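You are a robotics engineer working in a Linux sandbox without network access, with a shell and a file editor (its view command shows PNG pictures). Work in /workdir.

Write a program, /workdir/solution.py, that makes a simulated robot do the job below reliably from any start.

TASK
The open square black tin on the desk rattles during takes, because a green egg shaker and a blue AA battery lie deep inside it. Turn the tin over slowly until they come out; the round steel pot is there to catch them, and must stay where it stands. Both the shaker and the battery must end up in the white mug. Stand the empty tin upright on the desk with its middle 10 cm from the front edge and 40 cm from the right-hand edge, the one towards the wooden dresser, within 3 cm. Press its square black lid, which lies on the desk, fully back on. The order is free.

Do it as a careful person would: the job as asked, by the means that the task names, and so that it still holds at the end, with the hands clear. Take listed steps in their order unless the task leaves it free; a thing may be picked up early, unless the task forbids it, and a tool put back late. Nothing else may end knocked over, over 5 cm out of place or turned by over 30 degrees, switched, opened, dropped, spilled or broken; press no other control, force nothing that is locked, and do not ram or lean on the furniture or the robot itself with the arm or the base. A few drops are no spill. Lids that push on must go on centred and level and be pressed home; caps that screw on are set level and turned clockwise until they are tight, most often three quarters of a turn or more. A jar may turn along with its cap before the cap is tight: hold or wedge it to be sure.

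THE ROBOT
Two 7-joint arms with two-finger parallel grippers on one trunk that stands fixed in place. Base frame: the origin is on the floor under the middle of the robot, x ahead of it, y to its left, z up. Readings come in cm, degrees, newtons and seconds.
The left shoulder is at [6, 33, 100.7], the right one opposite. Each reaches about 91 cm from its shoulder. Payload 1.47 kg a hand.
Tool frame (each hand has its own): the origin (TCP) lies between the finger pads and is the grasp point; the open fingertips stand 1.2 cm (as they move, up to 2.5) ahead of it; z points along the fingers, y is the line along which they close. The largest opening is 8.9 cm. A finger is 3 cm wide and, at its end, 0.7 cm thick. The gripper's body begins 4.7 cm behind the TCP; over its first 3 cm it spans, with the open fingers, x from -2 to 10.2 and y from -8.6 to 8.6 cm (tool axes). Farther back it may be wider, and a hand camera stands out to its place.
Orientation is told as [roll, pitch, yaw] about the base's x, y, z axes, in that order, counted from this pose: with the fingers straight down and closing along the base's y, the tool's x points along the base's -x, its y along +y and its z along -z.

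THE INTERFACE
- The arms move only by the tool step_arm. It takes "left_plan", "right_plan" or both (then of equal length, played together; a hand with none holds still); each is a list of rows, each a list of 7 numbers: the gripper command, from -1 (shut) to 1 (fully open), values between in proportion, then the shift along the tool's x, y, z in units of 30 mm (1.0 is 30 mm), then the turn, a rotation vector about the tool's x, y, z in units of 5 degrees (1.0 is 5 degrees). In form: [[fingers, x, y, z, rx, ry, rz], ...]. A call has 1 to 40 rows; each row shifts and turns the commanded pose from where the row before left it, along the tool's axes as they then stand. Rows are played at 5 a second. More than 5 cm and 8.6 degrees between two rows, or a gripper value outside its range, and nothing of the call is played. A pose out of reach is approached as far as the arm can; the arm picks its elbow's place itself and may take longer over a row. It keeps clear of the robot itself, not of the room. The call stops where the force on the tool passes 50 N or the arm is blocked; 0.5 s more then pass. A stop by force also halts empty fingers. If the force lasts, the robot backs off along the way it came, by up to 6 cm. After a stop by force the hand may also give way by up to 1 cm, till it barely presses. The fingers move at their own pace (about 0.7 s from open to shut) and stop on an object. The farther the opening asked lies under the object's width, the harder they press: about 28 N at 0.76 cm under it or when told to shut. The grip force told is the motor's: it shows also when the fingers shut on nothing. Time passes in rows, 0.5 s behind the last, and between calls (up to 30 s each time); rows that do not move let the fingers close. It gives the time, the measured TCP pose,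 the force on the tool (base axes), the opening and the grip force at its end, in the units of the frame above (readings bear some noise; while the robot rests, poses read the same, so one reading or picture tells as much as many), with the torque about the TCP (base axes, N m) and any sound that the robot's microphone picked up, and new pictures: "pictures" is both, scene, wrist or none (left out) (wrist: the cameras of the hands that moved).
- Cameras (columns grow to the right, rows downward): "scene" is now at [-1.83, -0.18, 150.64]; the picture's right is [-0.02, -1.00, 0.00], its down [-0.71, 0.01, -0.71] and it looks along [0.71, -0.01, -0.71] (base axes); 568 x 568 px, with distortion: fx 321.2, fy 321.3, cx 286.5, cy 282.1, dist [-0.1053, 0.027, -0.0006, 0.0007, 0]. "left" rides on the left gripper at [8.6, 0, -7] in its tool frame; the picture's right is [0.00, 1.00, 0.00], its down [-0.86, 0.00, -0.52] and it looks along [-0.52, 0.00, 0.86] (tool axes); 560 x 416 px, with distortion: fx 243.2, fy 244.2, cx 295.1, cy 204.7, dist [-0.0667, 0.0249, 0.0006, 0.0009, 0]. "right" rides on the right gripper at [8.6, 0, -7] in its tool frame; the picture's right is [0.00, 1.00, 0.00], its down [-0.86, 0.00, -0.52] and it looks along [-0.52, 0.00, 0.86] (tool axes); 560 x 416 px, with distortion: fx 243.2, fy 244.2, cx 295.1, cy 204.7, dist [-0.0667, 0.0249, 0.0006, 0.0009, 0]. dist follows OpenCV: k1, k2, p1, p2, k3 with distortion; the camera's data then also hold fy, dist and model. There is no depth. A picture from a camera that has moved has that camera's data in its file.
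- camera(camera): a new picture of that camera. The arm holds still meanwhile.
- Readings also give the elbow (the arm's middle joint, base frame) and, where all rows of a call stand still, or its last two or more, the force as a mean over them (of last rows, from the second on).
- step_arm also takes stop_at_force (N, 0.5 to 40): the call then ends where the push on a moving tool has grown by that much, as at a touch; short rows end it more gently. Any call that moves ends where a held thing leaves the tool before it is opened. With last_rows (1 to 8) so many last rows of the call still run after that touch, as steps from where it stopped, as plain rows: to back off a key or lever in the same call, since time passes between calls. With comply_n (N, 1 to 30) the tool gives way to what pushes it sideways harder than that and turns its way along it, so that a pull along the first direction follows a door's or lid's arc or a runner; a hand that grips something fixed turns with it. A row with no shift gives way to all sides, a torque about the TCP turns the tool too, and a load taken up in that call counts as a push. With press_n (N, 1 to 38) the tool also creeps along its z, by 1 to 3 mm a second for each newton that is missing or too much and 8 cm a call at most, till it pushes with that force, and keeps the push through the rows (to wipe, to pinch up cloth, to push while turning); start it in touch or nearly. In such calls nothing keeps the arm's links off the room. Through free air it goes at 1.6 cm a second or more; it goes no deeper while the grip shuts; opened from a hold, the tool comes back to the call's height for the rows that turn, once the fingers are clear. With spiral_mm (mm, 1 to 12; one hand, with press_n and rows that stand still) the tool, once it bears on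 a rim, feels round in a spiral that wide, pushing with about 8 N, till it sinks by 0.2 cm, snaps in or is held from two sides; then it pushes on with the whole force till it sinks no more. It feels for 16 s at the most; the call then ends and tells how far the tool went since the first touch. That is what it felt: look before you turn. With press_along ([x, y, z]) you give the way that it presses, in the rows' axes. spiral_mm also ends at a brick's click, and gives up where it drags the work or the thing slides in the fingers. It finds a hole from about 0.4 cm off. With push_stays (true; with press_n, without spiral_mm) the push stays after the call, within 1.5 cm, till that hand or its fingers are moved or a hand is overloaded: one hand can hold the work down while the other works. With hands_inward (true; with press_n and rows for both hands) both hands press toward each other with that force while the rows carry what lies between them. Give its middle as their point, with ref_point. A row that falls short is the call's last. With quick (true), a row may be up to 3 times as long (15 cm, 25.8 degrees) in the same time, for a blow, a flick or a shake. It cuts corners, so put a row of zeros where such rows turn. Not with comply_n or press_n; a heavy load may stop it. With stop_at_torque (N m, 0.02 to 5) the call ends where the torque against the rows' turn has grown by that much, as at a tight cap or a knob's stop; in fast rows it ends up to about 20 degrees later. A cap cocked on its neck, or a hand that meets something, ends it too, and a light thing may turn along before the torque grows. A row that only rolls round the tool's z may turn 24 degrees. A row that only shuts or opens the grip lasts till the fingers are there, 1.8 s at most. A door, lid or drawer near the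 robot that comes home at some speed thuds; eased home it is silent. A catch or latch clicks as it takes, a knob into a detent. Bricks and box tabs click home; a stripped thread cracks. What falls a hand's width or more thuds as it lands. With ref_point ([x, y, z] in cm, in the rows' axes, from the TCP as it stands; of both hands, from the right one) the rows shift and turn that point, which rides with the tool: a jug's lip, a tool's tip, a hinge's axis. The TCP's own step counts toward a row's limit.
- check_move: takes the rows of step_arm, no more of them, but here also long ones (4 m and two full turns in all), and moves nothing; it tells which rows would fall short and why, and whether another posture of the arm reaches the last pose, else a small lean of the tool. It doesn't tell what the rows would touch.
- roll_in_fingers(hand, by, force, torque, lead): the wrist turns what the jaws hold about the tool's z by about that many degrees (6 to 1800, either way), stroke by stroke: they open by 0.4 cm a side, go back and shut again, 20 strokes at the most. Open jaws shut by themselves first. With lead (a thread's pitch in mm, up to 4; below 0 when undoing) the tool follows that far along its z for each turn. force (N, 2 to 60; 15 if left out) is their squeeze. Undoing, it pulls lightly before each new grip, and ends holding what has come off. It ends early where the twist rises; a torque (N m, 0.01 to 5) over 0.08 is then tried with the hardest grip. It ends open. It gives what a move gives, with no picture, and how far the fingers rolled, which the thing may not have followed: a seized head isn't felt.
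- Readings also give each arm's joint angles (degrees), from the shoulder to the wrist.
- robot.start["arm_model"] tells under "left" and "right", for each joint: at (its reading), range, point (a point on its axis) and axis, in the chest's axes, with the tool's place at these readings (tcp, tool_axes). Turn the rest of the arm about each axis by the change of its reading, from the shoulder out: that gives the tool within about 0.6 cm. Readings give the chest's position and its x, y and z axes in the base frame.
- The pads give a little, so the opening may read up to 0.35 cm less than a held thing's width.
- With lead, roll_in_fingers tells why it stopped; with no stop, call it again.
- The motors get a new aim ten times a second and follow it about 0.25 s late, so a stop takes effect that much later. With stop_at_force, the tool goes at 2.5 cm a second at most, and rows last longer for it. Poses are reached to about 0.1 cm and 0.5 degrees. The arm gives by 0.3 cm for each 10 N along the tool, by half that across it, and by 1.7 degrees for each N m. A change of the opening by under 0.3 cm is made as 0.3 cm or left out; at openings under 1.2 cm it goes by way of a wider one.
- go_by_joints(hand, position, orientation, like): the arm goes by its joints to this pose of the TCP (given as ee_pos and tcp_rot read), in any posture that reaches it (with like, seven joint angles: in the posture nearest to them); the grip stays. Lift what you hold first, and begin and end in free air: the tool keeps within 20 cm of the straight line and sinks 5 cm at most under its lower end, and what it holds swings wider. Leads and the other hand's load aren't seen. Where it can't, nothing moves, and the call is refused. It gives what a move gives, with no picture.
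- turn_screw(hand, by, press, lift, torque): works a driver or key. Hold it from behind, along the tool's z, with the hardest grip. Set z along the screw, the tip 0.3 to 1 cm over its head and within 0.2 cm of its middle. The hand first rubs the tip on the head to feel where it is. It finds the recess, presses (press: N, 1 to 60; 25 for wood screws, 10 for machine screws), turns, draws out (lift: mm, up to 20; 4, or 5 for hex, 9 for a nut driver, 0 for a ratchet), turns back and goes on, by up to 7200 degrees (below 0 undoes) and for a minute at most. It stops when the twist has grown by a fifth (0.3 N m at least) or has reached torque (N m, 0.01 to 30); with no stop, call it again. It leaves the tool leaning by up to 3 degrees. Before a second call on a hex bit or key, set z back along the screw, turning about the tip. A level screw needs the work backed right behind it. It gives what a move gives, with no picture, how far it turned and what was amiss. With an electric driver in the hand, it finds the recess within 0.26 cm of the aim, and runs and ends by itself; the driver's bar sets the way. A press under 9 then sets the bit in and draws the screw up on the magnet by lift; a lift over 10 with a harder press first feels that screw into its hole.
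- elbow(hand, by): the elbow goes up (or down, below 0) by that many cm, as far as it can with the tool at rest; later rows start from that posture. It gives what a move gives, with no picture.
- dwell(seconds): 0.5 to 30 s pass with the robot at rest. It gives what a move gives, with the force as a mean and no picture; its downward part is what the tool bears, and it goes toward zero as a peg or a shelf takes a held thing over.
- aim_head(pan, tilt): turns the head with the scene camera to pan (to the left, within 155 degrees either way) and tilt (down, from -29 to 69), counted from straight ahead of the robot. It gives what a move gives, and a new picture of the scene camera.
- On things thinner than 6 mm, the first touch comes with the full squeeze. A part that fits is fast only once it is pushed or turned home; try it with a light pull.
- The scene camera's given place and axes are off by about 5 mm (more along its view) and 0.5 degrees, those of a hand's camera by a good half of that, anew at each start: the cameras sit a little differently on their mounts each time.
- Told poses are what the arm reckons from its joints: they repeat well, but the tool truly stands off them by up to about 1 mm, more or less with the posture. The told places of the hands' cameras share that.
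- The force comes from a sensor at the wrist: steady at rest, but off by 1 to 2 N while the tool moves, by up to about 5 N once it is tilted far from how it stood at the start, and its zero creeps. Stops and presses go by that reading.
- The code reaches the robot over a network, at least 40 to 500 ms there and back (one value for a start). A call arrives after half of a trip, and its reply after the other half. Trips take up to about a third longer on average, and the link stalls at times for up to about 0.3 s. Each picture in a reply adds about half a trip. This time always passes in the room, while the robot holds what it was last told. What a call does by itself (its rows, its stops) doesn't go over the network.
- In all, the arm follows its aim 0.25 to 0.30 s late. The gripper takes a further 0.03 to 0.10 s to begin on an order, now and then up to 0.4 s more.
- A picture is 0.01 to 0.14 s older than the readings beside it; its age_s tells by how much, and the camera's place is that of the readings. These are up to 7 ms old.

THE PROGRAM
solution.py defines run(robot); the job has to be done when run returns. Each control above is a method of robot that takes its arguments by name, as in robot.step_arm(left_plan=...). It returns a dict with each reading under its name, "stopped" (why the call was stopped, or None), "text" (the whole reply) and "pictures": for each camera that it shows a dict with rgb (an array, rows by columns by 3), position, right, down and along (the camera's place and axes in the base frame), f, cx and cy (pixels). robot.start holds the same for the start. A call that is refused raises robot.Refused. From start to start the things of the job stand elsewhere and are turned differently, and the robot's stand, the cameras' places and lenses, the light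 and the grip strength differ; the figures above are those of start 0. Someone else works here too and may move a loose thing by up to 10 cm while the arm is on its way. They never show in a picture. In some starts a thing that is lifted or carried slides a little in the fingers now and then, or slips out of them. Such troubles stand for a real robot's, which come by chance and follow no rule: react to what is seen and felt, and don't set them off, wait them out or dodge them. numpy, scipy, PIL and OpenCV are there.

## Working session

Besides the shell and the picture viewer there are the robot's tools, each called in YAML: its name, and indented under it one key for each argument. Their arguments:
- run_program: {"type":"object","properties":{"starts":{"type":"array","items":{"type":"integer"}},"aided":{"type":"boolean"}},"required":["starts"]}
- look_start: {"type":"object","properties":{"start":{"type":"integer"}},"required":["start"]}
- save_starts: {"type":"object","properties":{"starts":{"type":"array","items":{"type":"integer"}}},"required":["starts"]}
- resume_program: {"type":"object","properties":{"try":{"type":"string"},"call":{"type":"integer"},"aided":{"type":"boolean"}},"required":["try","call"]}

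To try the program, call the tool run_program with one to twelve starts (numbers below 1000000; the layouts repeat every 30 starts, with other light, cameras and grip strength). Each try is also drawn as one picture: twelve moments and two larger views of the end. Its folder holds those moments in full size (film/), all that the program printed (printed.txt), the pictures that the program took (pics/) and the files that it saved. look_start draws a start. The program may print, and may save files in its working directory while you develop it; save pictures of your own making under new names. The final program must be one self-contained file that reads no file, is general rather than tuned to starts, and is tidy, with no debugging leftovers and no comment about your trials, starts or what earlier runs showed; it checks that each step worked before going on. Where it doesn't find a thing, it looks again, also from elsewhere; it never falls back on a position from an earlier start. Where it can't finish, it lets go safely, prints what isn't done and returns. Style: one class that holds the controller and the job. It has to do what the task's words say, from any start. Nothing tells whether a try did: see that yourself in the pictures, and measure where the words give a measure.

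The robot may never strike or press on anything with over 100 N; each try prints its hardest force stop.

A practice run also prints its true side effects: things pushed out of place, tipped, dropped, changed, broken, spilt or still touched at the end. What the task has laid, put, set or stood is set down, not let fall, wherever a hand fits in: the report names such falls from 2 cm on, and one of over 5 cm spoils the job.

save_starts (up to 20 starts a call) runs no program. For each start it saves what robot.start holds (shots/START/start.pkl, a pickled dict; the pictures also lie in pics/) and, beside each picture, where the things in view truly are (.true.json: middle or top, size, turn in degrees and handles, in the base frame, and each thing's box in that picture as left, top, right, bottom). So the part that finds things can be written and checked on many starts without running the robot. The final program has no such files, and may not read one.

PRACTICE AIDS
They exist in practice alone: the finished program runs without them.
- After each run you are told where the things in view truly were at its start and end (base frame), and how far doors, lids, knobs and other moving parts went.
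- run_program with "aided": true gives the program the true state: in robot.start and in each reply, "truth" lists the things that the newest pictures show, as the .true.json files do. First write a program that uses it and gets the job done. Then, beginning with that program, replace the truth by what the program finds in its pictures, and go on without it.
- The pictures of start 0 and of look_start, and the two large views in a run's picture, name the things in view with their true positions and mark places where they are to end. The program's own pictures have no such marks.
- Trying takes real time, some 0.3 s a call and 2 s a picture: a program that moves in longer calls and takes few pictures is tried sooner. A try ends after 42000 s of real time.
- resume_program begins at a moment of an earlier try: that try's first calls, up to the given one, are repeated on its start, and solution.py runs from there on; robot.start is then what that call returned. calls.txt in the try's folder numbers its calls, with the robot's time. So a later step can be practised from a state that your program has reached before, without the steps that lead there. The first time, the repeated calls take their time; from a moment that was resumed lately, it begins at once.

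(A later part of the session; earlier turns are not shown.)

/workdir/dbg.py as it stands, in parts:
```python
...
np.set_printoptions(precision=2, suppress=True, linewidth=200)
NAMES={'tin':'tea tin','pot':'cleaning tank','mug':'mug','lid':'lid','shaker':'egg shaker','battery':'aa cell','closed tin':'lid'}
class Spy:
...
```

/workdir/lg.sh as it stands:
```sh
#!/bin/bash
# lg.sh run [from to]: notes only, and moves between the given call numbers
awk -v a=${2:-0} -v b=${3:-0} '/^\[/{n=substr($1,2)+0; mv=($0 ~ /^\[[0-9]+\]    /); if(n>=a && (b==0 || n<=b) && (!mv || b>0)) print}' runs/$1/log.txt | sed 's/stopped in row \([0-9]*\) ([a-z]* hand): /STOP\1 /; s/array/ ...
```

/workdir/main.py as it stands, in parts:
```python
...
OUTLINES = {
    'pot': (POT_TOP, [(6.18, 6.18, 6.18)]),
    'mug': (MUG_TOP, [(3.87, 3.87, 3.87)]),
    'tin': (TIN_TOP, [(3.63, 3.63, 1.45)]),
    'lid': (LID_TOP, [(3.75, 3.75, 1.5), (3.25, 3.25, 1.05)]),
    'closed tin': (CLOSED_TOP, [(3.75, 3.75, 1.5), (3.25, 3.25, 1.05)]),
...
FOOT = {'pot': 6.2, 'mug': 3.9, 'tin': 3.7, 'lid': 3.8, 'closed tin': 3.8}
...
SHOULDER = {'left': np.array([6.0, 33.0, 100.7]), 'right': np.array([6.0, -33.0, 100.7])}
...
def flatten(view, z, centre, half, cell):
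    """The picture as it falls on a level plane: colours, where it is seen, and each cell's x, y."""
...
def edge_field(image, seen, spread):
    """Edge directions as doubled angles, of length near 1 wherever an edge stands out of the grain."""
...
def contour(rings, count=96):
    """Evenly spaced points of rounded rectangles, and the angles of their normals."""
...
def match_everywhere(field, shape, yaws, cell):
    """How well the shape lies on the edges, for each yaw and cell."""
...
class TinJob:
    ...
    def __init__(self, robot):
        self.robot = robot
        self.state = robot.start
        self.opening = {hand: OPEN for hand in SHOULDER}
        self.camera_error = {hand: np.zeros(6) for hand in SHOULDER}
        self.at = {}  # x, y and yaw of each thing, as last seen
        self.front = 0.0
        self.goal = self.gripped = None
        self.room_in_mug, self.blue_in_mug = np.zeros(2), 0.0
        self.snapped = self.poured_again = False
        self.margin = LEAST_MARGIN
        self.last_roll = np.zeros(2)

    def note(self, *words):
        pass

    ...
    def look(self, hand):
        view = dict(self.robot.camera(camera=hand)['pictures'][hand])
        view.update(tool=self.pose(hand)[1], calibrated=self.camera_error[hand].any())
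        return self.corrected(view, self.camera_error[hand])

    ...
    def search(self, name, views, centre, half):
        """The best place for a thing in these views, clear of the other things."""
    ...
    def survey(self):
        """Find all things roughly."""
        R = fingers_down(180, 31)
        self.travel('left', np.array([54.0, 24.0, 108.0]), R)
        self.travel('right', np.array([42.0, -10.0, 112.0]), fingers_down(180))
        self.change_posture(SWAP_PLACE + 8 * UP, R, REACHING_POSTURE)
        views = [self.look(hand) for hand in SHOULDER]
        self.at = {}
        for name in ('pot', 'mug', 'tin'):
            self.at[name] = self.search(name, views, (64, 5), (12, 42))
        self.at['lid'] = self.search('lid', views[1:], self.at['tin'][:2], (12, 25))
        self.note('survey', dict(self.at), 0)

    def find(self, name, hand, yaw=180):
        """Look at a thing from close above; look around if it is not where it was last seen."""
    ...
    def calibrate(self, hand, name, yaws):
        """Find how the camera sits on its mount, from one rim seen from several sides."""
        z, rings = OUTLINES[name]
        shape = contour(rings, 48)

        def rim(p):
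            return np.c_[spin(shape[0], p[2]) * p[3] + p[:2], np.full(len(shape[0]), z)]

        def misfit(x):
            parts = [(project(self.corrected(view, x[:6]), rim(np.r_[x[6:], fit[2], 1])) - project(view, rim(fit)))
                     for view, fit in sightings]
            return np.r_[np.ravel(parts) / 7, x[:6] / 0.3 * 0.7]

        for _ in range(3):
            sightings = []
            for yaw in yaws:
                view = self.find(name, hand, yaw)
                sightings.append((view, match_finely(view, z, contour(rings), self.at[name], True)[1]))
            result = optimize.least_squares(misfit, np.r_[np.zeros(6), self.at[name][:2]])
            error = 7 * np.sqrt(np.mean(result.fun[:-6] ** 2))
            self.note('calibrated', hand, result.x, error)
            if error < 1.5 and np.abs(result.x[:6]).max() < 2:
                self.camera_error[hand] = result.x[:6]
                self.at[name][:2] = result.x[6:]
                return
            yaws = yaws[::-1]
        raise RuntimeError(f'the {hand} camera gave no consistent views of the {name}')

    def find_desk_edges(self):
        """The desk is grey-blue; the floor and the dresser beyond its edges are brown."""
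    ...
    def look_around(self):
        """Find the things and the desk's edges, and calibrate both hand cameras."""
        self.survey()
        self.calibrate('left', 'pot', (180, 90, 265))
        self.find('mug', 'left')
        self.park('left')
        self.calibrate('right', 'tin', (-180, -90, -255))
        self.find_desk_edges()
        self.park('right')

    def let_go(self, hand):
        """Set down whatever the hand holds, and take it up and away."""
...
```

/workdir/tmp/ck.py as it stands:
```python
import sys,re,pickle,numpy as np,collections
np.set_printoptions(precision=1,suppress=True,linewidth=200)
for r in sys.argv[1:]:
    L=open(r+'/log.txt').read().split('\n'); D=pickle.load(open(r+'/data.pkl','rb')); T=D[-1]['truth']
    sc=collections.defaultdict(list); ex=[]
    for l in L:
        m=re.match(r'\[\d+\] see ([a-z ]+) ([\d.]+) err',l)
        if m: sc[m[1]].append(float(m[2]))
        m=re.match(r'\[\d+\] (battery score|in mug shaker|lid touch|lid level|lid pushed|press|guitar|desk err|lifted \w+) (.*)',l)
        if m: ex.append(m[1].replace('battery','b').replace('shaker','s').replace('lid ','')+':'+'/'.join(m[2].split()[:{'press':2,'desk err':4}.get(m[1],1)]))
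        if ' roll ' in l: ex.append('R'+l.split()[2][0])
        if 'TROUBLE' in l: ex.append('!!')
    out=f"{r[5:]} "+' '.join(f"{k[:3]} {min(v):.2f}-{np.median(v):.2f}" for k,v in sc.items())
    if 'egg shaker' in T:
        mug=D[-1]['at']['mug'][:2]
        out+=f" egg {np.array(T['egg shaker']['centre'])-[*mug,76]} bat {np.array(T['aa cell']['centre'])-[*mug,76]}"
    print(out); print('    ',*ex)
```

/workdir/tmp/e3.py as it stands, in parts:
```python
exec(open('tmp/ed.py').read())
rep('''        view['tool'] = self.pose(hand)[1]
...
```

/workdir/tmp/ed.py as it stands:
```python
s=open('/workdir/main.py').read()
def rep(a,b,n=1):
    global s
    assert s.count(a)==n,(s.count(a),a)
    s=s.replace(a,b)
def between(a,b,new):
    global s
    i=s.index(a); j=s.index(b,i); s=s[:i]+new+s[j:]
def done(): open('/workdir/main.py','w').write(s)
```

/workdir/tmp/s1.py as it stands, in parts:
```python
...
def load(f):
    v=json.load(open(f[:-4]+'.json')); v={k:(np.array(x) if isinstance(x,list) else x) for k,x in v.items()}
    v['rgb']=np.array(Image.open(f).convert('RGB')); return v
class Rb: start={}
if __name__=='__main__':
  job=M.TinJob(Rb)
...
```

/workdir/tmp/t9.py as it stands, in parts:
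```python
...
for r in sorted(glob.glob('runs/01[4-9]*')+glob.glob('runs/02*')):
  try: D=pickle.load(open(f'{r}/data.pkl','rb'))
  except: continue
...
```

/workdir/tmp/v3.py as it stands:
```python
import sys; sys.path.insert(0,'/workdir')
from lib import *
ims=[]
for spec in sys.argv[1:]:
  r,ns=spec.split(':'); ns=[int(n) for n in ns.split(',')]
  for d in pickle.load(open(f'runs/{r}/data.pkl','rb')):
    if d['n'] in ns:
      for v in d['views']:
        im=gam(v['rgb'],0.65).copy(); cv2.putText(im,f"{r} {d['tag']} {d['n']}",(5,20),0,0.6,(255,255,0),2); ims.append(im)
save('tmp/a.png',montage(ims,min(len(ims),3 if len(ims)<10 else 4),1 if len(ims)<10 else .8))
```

```bash
cd /workdir; python tmp/ck.py runs/029_start1{05,10,11,13,14,15,16}; W=170 ./lg.sh 029_start112 | head -14; python tmp/v3.py 029_start112:5,6; echo; grep -n "TROUBLE" runs/029_start114/log.txt runs/029_start105/log.txt | cut -c1-150
```

```text
029_start105 pot 0.71-0.87 mug 0.50-0.88 tin 0.30-0.75 lid 0.43-0.60 clo 0.42-0.50 egg [-0.6 -1.1  2.6] bat [0.3 1.8 3. ]
     desk err:0.55/0.5/0.21/0.21 lifted s:4.35 in mug s:10.27 b score:0.64 lifted b:1.4 !! !! touch:-0.05 level:-0.8 pushed:-1.35 press:25/True guitar:(20.9,
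029_start110 pot 0.68-0.85 mug 0.42-0.89 tin 0.39-0.77 lid 0.65-0.69 clo 0.45-0.56 egg [0.1 1.1 3.4] bat [ 1.9 -1.2  2.8]
     desk err:0.3/0.25/0.21/0.23 Rs lifted s:4.35 in mug s:9.66 b score:0.61 Rb b score:0.63 lifted b:1.41 !! touch:-0.06 level:-0.8 pushed:-1.37 press:25/True guitar:(23.5,
029_start111 pot 0.71-0.87 mug 0.45-0.87 tin 0.74-0.77 lid 0.65-0.65 clo 0.47-0.57 egg [ 0.7 -1.2  2.6] bat [-0.4  1.4  3.3]
     desk err:0.8/0.5/0.21/0.23 lifted s:4.43 in mug s:12.02 b score:0.69 Rb b score:0.7 lifted b:1.41 touch:-0.04 level:-0.8 pushed:-1.37 press:25/True guitar:(23.6,
029_start113 pot 0.74-0.86 mug 0.41-0.85 tin 0.72-0.76 lid 0.56-0.57 clo 0.44-0.45 egg [0.2 0.4 2.8] bat [-0.5 -1.4  1.4]
     desk err:0.55/0.75/0.23/0.24 lifted s:4.48 in mug s:10.73 b score:0.63 Rb b score:0.59 lifted b:1.4 touch:-0.05 level:-0.73 pushed:-1.38 press:25/True guitar:(21.3,
029_start114 pot 0.77-0.86 mug 0.37-0.89 tin 0.72-0.79 lid 0.66-0.71 clo 0.46-0.60 egg [-0.1 -1.2  2.8] bat [0.1 1.3 1.4]
     desk err:0.55/0.5/0.19/0.22 !! lifted s:4.36 in mug s:13.56 b score:0.6 Rb b score:0.65 lifted b:1.4 touch:-0.03 level:-0.83 pushed:-1.38 press:25/True guitar:(24.3,
029_start115 pot 0.66-0.84 mug 0.45-0.86 tin 0.72-0.76 lid 0.58-0.62 clo 0.43-0.55 egg [-1.1 -0.6  2.8] bat [ 1.6 -1.5  3. ]
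     desk err:0.55/0.5/0.21/0.22 lifted s:4.2 in mug s:12.96 b score:0.66 lifted b:1.96 b score:0.66 lifted b:2.04 b score:0.65 Rb b score:0.64 lifted b:1.4 touch:-0.02 level:-0.83 pushed:-1.41 press:25/True guitar:(20.6,
029_start116 pot 0.70-0.84 mug 0.41-0.83 tin 0.68-0.76 lid 0.52-0.61 clo 0.42-0.57 egg [-0.1  0.6  2.6] bat [ 0.2 -1.8  4. ]
     desk err:0.3/0.75/0.17/0.22 Rs lifted s:4.24 in mug s:13.17 b score:0.6 Rb b score:0.55 Rb b score:0.56 Rb b score:0.56 Rb b score:0.57 lifted b:1.4 touch:-0.06 level:-0.77 pushed:-1.34 press:25/True guitar:(21.2,
[6] survey err [0.7 0. ] [ 8.82 -48.06] [-6.4 46.4] [-15.56 39.36]
[8] see pot 0.87 err [0.46 0.02 0. ]
[10] see pot 0.85 err [ 0.1 -0.26 0. ]
[12] see pot 0.86 err [0.17 0.37 0. ]
[12] calibrated left [-0.15 -0.02 -0.52 0.01 -0.1 0. 56.62 7.84] 0.47
[13] TROUBLE the left hand did not reach [ 58.2 -11.2 94.4]
[29] survey err [0.3 0. ] [ 8.42 -48.46] [-1.4 9. ] [0.32 0.28]
[33] see pot 0.87 err [0.12 0.02 0. ]
[37] see pot 0.85 err [0.13 0.05 0. ]
[41] see pot 0.85 err [0.12 0.05 0. ]
[41] calibrated left [ 0.01 0. -0.09 0. -0.01 0. 56.62 7.84] 0.39
[42] TROUBLE the left hand did not reach [ 57.9 -11.6 94.4]
[58] survey err [0.7 0. ] [ 8.82 -47.86] [-6.4 46.4] [-15.56 39.2 ]
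[62] see pot 0.77 err [ 0.36 -0.02 0. ]

runs/029_start114/log.txt:34:[32] TROUBLE it found no way there; nothing moved
runs/029_start105/log.txt:143:[126] TROUBLE the tin is no longer where it was
runs/029_start105/log.txt:187:[167] TROUBLE the right hand was stopped: stopped in row 17 (right hand): the held thing left the tool; the commanded po
```

View /workdir/tmp/a.png

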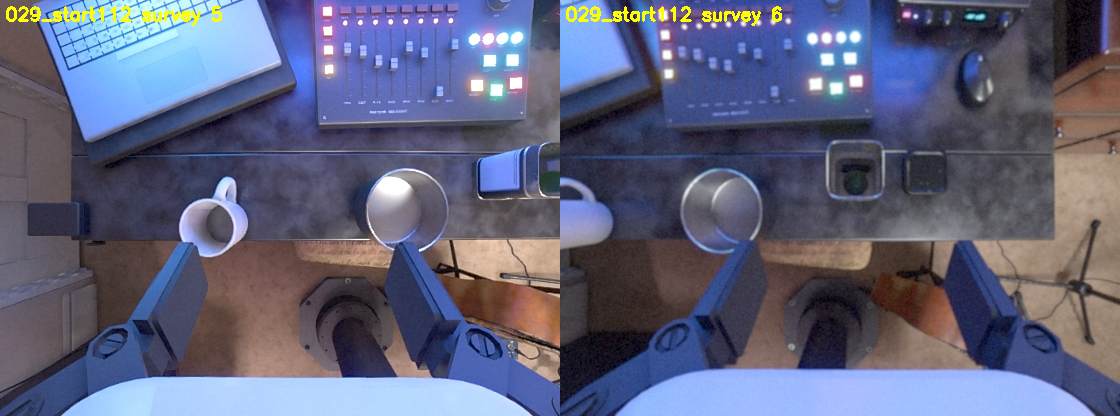

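```bash
cd /workdir; W=150 ./lg.sh 029_start114 27 34; echo; W=150 ./lg.sh 029_start105 | sed -n '/^\[126\]/,$p' | grep -v "see pot" | cut -c1-110| head -34;  W=150 ./lg.sh 029_start105 165 176 | grep -v see; echo; for r in 115 116; do W=150 ./lg.sh 029_start$r | grep -E "battery|touch" | grep -v score; done
```

```text
[27] step l [58.15 3.01 94.6 ] [ 0. 0. 180.] g 8.89 F [-0.2 0.4 0.1] q [20 27 13 85 -6 69 34] el [ 22 26 124] 
[28] see pot 0.87 err [0.1 0.04 0. ]
[29] step l [ 58.24 27.12 104.1 ] [ 0. 0. -90.] g 8.89 F [0.1 0.4 0.3] q [11 9 -5 94 1 77 96] el [ 16 32 129] 
[30] step r [ 63.05 -16.87 95.26] [ 0. 0. -180.] g 8.89 F [ 0.1 0.3 -0.3] q [ 63 45 -70 84 42 80 -9] el [ 20 -16 120] 
[31] see tin 0.79 err [0.06 0.01 0.23]
[32] step r [ 54. -12.07 100.04] [ 0. 15. 180.] g 8.89 F [-0.5 0.7 -0.6] q [109 38 -98 114 39 61 -3] el [ 5 -15 124] 
[32] TROUBLE it found no way there; nothing moved
[33] step l [ 58.25 27.11 104.07] [ 0. 0. -90.] g 8.89 F [-0.4 0.5 0. ] q [11 9 -5 94 1 77 96] el [ 16 32 129] 
[34] step l [ 58.25 27.11 104.07] [ 0. 0. -90.] g 8.89 F [-0.3 0.5 -0.1] q [11 9 -5 94 1 77 96] el [ 16 32 129] 

[126] MOVED tea tin [68.9, 0.9, 81.7] -91.0 -> [69.1, 1.7, 81.6] -90.0 0 seen 125
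[126] see tin 0.3 err [-1.46 -9.91 -0.89]
[126] TROUBLE the tin is no longer where it was
[135] see tin 0.81 err [-0. 0.09 -0.26]
[137] see tin 0.79 err [ 0.04 0.03 -0.3 ]
[139] see lid 0.68 err [ 0.06 -0.09 -0.09]
[141] see tin 0.78 err [ 0.09 -0.07 -0. ]
[143] see tin 0.78 err [ 0. -0.02 -0.08]
[154] tin down [ 0.04 -0.03 1.71]
[158] see tin 0.73 err [-0.01 -0.09 -0. ]
[160] see lid 0.69 err [ 0.09 -0.06 0. ]
[162] see lid 0.6 err [ 0.06 -0.03 0. ]
[167] STOP STOP17 the held thing left the tool; the commanded pose is now the measured one
[167] TROUBLE the right hand was stopped: STOP17 the held thing left the tool; the commanded pose is now the m
[176] see tin 0.76 err [-0.04 -0.05 0. ]
[178] see lid 0.43 err [ 0.41 -0.04 -2. ]
[180] see lid 0.55 err [ 0.12 -0.1 0.12]
[182] see tin 0.76 err [ 0.01 -0.06 -0. ]
[184] see tin 0.75 err [-0.04 -0.01 0. ]
[192] tin down [0.02 0.07 0.03]
[196] see tin 0.79 err [ 0. -0.07 0. ]
[198] see lid 0.6 err [ 0.06 -0.07 -0.4 ]
[200] see lid 0.55 err [ 0.05 -0.04 -0.5 ]
[206] lid touch -0.05
[209] lid level -0.8 [-0.8, 0.2, 0.3]
[211] lid pushed -1.35 [-0.6, 0.3, 1.1]
[215] see closed tin 0.47 err [-0.03 -0.14 -0.01]
[218] see closed tin 0.42 err [-0.04 -0.13 -0.81]
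[219] press 25 True [0.09 0.01 0. ] [-1.3, -0.1, 1.5]
[221] pressed [-0.04 -0.04 -0.04] [-0.8, 0.1, 1.0]
[225] see closed tin 0.5 err [-0.02 -0.13 -0.08]
[227] see closed tin 0.5 err [-0.01 -0.13 -0.16]
[229] see closed tin 0.5 err [ 0.39 -0.1 -0.41]
[235] tin down [-0.02 -0.02 0.03]
[165] step r [ 68.09 -19.09 77.84] [ 0. 12. -180.] g 8.15 F [-1. 0.4 0.8] q [ 50 50 -45 96 46 41 -14] el [ 25 -16 117] 
[166] step r [ 68.08 -19.04 78.62] [ 0. 12. 180.] g 8.15 F [-0.7 0.1 0. ] q [ 52 50 -47 96 47 43 -14] el [ 24 -16 117] 
[167] step r [66.15 -8.62 90.71] [ -3. 15. 179.] g 0.0 F [-1.1 0.2 0.3] q [ 66 41 -55 93 39 50 0] el [ 19 -15 121] STOP17 the held thing left the tool
[167] STOP STOP17 the held thing left the tool; the commanded pose is now the measured one
[167] TROUBLE the right hand was stopped: STOP17 the held thing left the tool; the commanded pose is now the measured one
[168] step l [ 45.98 40.01 103.95] [ 0. 0. 180.] g 8.83 F [ 0.4 -0.1 -0.3] q [ 2 -14 -11 120 -3 74 -8] el [ 4 34 130] 
[169] step l [ 45.98 40.01 103.95] [ 0. 0. 180.] g 8.83 F [ 0.2 -0.4 -0.3] q [ 2 -14 -11 120 -3 74 -8] el [ 4 34 130] 
[170] step l [ 45.98 40.01 103.95] [ 0. 0. 180.] g 8.83 F [ 0.2 -0.5 -0.3] q [ 2 -14 -11 120 -3 74 -8] el [ 4 34 130] 
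[171] step r [66.13 -8.63 93.81] [ -3. 15. 179.] g 0.0 F [-1. 0.2 0.3] q [ 66 38 -56 91 36 54 2] el [ 18 -16 122] 
[172] step r [66.14 -8.65 93.78] [ -3. 15. 179.] g 8.88 F [-1. 0.3 0.3] q [ 66 38 -56 91 36 54 2] el [ 18 -16 122] 
[173] step r [ 45.98 -14.94 104.03] [ 0. 0. 180.] g 8.88 F [-0.3 -0.2 0.1] q [ 130 22 -116 113 20 78 8] el [ 4 -23 129] 
[174] step l [ 45.98 40.01 104.04] [ 0. 0. -180.] g 8.83 F [ 0.1 -0.2 -0.3] q [ 2 -14 -11 120 -3 74 -7] el [ 4 34 130] 
[175] step r [61.93 -3.1 95.17] [ 0. -0. 180.] g 8.88 F [-0.3 0.3 0.1] q [ 60 45 -53 70 35 81 10] el [ 21 -15 119] 

[96] item battery (([-0.04, 0.09, -0.05]), 178) true [ 3. 3.7 175. ] 78.9 90 pot err [0.01 0.11]
[96] plan battery [ 2.95 3.68 78.85] (([ -2., 12., -129.]), 1.5, 1)
[100] short battery [-0.99 0.17 4.68]
[101] lifted battery 1.96
[109] item battery (([-0. , 0.08, -0.05]), 42) true [ 3. 3.8 -171. ] 78.9 90 pot err [0.01 0.19]
[109] plan battery [ 2.99 3.69 78.85] (([ -4., 12., -130.]), 1.15, 1)
[112] short battery [-0.87 0.32 4.15]
[113] lifted battery 2.04
[121] item battery (([ 0.05, 0.06, -0.04]), 145) true [ 2.9 3.8 169. ] 78.9 90 pot err [-0.07 0.18]
[121] plan battery [ 3.02 3.67 78.86] (([ -4., 12., -130.]), 1.15, 1)
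[121] roll battery [ 3.02 3.67 78.86] [-0.59 -0.83 -0.16]
[133] item battery (([-0.02, 0.06, -0.05]), -176) true [ 3. 3.7 -179. ] 78.9 90 pot err [-0.06 0.12]
[133] plan battery [ 3.04 3.64 78.85] (([ 6., -12., 49.]), 0.85, -1)
[137] short battery [0.07 0.02 0.02]
[139] lifted battery 1.4
[144] carry battery (([-0.68, -0.05, 2.88]), 84, 0)
[145] release battery 88.29 [-0.34 -0. 4.6 -1.08 0. 1.1 ] -0.3
[185] lid touch -0.02
[65] touch [ 0.05 -0.04 -0.02]
[108] item battery (([-0.36, -0.05, 0.18]), -163) true [-3. -0.9 17. ] 77.1 17 pot err [-0.1 0.11]
[108] plan battery [-3.26 -1.07 77.28] None
[108] roll battery [-3.26 -1.07 77.28] [ 0.62 -1.89 0.2 ]
[112] touch [-0.04 -0.09 0.3 ]
[122] item battery (([-0.3 , 0.06, -0.04]), 15) true [-1.9 -2.7 15. ] 77.1 120 pot err [-0.03 0.08]
[122] plan battery [-2.17 -2.71 77.06] None
[122] roll battery [-2.17 -2.71 77.06] [ 0.12 -0.46 0.05]
[126] touch [-0.02 -0.01 0.08]
[136] item battery (([-0.32, 0.01, -0.04]), 16) true [-1.7 -2.9 15. ] 77.1 150 pot err [-0.07 0.15]
[136] plan battery [-1.96 -3.03 77.06] None
[136] roll battery [-1.96 -3.03 77.06] [-0.65 2.24 -0.12]
[140] touch [-0.02 -0.03 0.1 ]
[150] item battery (([-0.24, 0.03, 0.37]), -166) true [-2.5 -0.7 15. ] 77.1 45 pot err [-0.07 0.14]
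[150] plan battery [-2.68 -0.82 77.47] None
[150] roll battery [-2.68 -0.82 77.47] [-0.52 2.19 0.12]
[154] touch [ 0.02 -0.04 0.46]
[164] item battery (([-0.31, 0.11, -0.04]), 14) true [-2.9 1.4 15. ] 77.1 135 pot err [-0.11 0.14]
[164] plan battery [-3.11 1.37 77.06] (([ -14., -6., -164.]), 0.15, -1)
[168] short battery [ 0.03 -0.01 0.07]
[170] lifted battery 1.4
[175] carry battery (([-0.72, -0.01, 2.52]), 117, 0)
[176] release battery 84.07 [-2.77 0. 2.69 0.81 0. 2.32] 3.8
[212] lid touch -0.06
```

```bash
cd /workdir; cat > tmp/sv.py <<'EOF'
import sys,glob,pickle,re; sys.path.insert(0,'/workdir'); sys.path.insert(0,'/workdir/tmp')
import numpy as np, main as M
from main import *
from multiprocessing import Pool
np.set_printoptions(precision=2,suppress=True,linewidth=200)
def smap(name,view,centre,half):
    z,rings=OUTLINES[name]; yaws=[0] if name in('pot','mug') else np.arange(-45,45,4); cell=0.08 if name=='lid' else 0.2
    image,seen,grid=flatten(view,z,centre,np.add(half,FOOT[name]+1),cell)
    return match_everywhere(edge_field(image,seen,0.8 if cell>.1 else 1.4),contour(rings),yaws,cell),grid
def one(r):
    D=pickle.load(open(r+'/data.pkl','rb')); V=[d for d in D if d['tag']=='survey'][:2]
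    if len(V)<2: return None
    T=V[1]['truth']; views=[d['views'][0] for d in V]; tr={}
    for k,n in dict(pot='cleaning tank',mug='mug',tin='tea tin',lid='lid').items():
        t=T[n]; c=np.array(t['centre'][:2])
        if k=='mug': h=np.array(t['handles'][0][:2])-c; c=c-1.9*h/np.linalg.norm(h)
        tr[k]=c
    out=[]
    for name,vs,ok in (('pot',views,None),('mug',views[:1],1),('tin',views[1:],-1),('lid',views[1:],0)):
        tot=0
        for v in vs:
            s,grid=smap(name,v,*(((64,5),(12,42)) if name!='lid' else (tr['tin'],(12,25))))
            tot=tot+(ndimage.maximum_filter(s,(1,5,5))+s/4 if len(vs)>1 else s)
        tot=tot.max(0)
        if ok: tot[(grid[...,1]-tr['pot'][1])*ok<0]=0
        for o in {'pot':[],'mug':['pot'],'tin':['pot'],'lid':['pot','tin']}[name]: tot[np.linalg.norm(grid-tr[o],axis=-1)<FOOT[name]+FOOT[o]-1]=0
        d=np.linalg.norm(grid-tr[name],axis=-1); out+=[tot[d<2].max(),tot[d>3].max()]
    return r[5:],np.array(out)
if __name__=='__main__':
    R=[r for p in('020','023','026','028','029') for r in sorted(glob.glob(f'runs/{p}_*'))]
    with Pool(4) as p: res=[x for x in p.map(one,R) if x]
    A=np.array([x[1] for x in res]); print(len(A))
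    for k,n in enumerate(('pot','mug','tin','lid')):
        ratio=A[:,2*k]/A[:,2*k+1]; i=np.argsort(ratio)[:4]; print(n,'true',A[:,2*k].min().round(2),np.median(A[:,2*k]).round(2),'false max',A[:,2*k+1].max().round(2),'worst',[(res[j][0],round(float(ratio[j]),2)) for j in i])
EOF
python tmp/sv.py
```

```text
28
pot true 1.76 2.03 false max 0.75 worst [('026_start37', 2.69), ('029_start115', 2.69), ('029_start116', 2.71), ('023_start26', 2.73)]
mug true 0.73 0.89 false max 0.41 worst [('026_start46', 2.1), ('029_start105', 2.24), ('029_start112', 2.26), ('023_start24', 2.52)]
tin true 0.6 0.67 false max 0.51 worst [('029_start113', 1.3), ('020_start23', 1.3), ('026_start31', 1.3), ('028_start104', 1.32)]
lid true 0.45 0.59 false max 0.43 worst [('029_start112', 1.25), ('029_start113', 1.33), ('020_start22', 1.35), ('028_start104', 1.36)]
```

```bash
cd /workdir; cat > tmp/e4.py <<'EOF'
exec(open('tmp/ed.py').read())
rep('''        """Find all things roughly."""''','''        """Find the pot roughly, the mug on its left and the tin on its right; gives the right hand's view."""''')
between('''        views = [self.look(hand) for hand in SHOULDER]
''','''        self.note('survey',''','''        self.at = {}
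        left, right = self.look('left'), self.look('right')
        self.at['pot'] = self.search('pot', [left, right], (64, 5), (12, 42))
        self.at['mug'] = self.search('mug', [left], (64, self.at['pot'][1] + 25), (12, 20))
        self.at['tin'] = self.search('tin', [right], (64, self.at['pot'][1] - 22), (12, 17))
''')
rep('''        self.note('survey', dict(self.at), 0)
''','''        self.note('survey', dict(self.at), 0)
        return right
''')
rep('''        self.survey()
''','''        overview = self.survey()
''')
rep('''        self.find_desk_edges()
''','''        self.find_desk_edges()
        self.at['lid'] = self.search('lid', [overview], self.at['tin'][:2], (12, 25))
        self.note('survey', {'lid': self.at['lid']}, 0)
''')
rep("self.camera_error[hand] = result.x[:6]","self.camera_error[hand] += result.x[:6]")
done()
EOF
python tmp/e4.py; cp main.py tmp/main_v6.py; python mk.py
```

```text
(no output)
```

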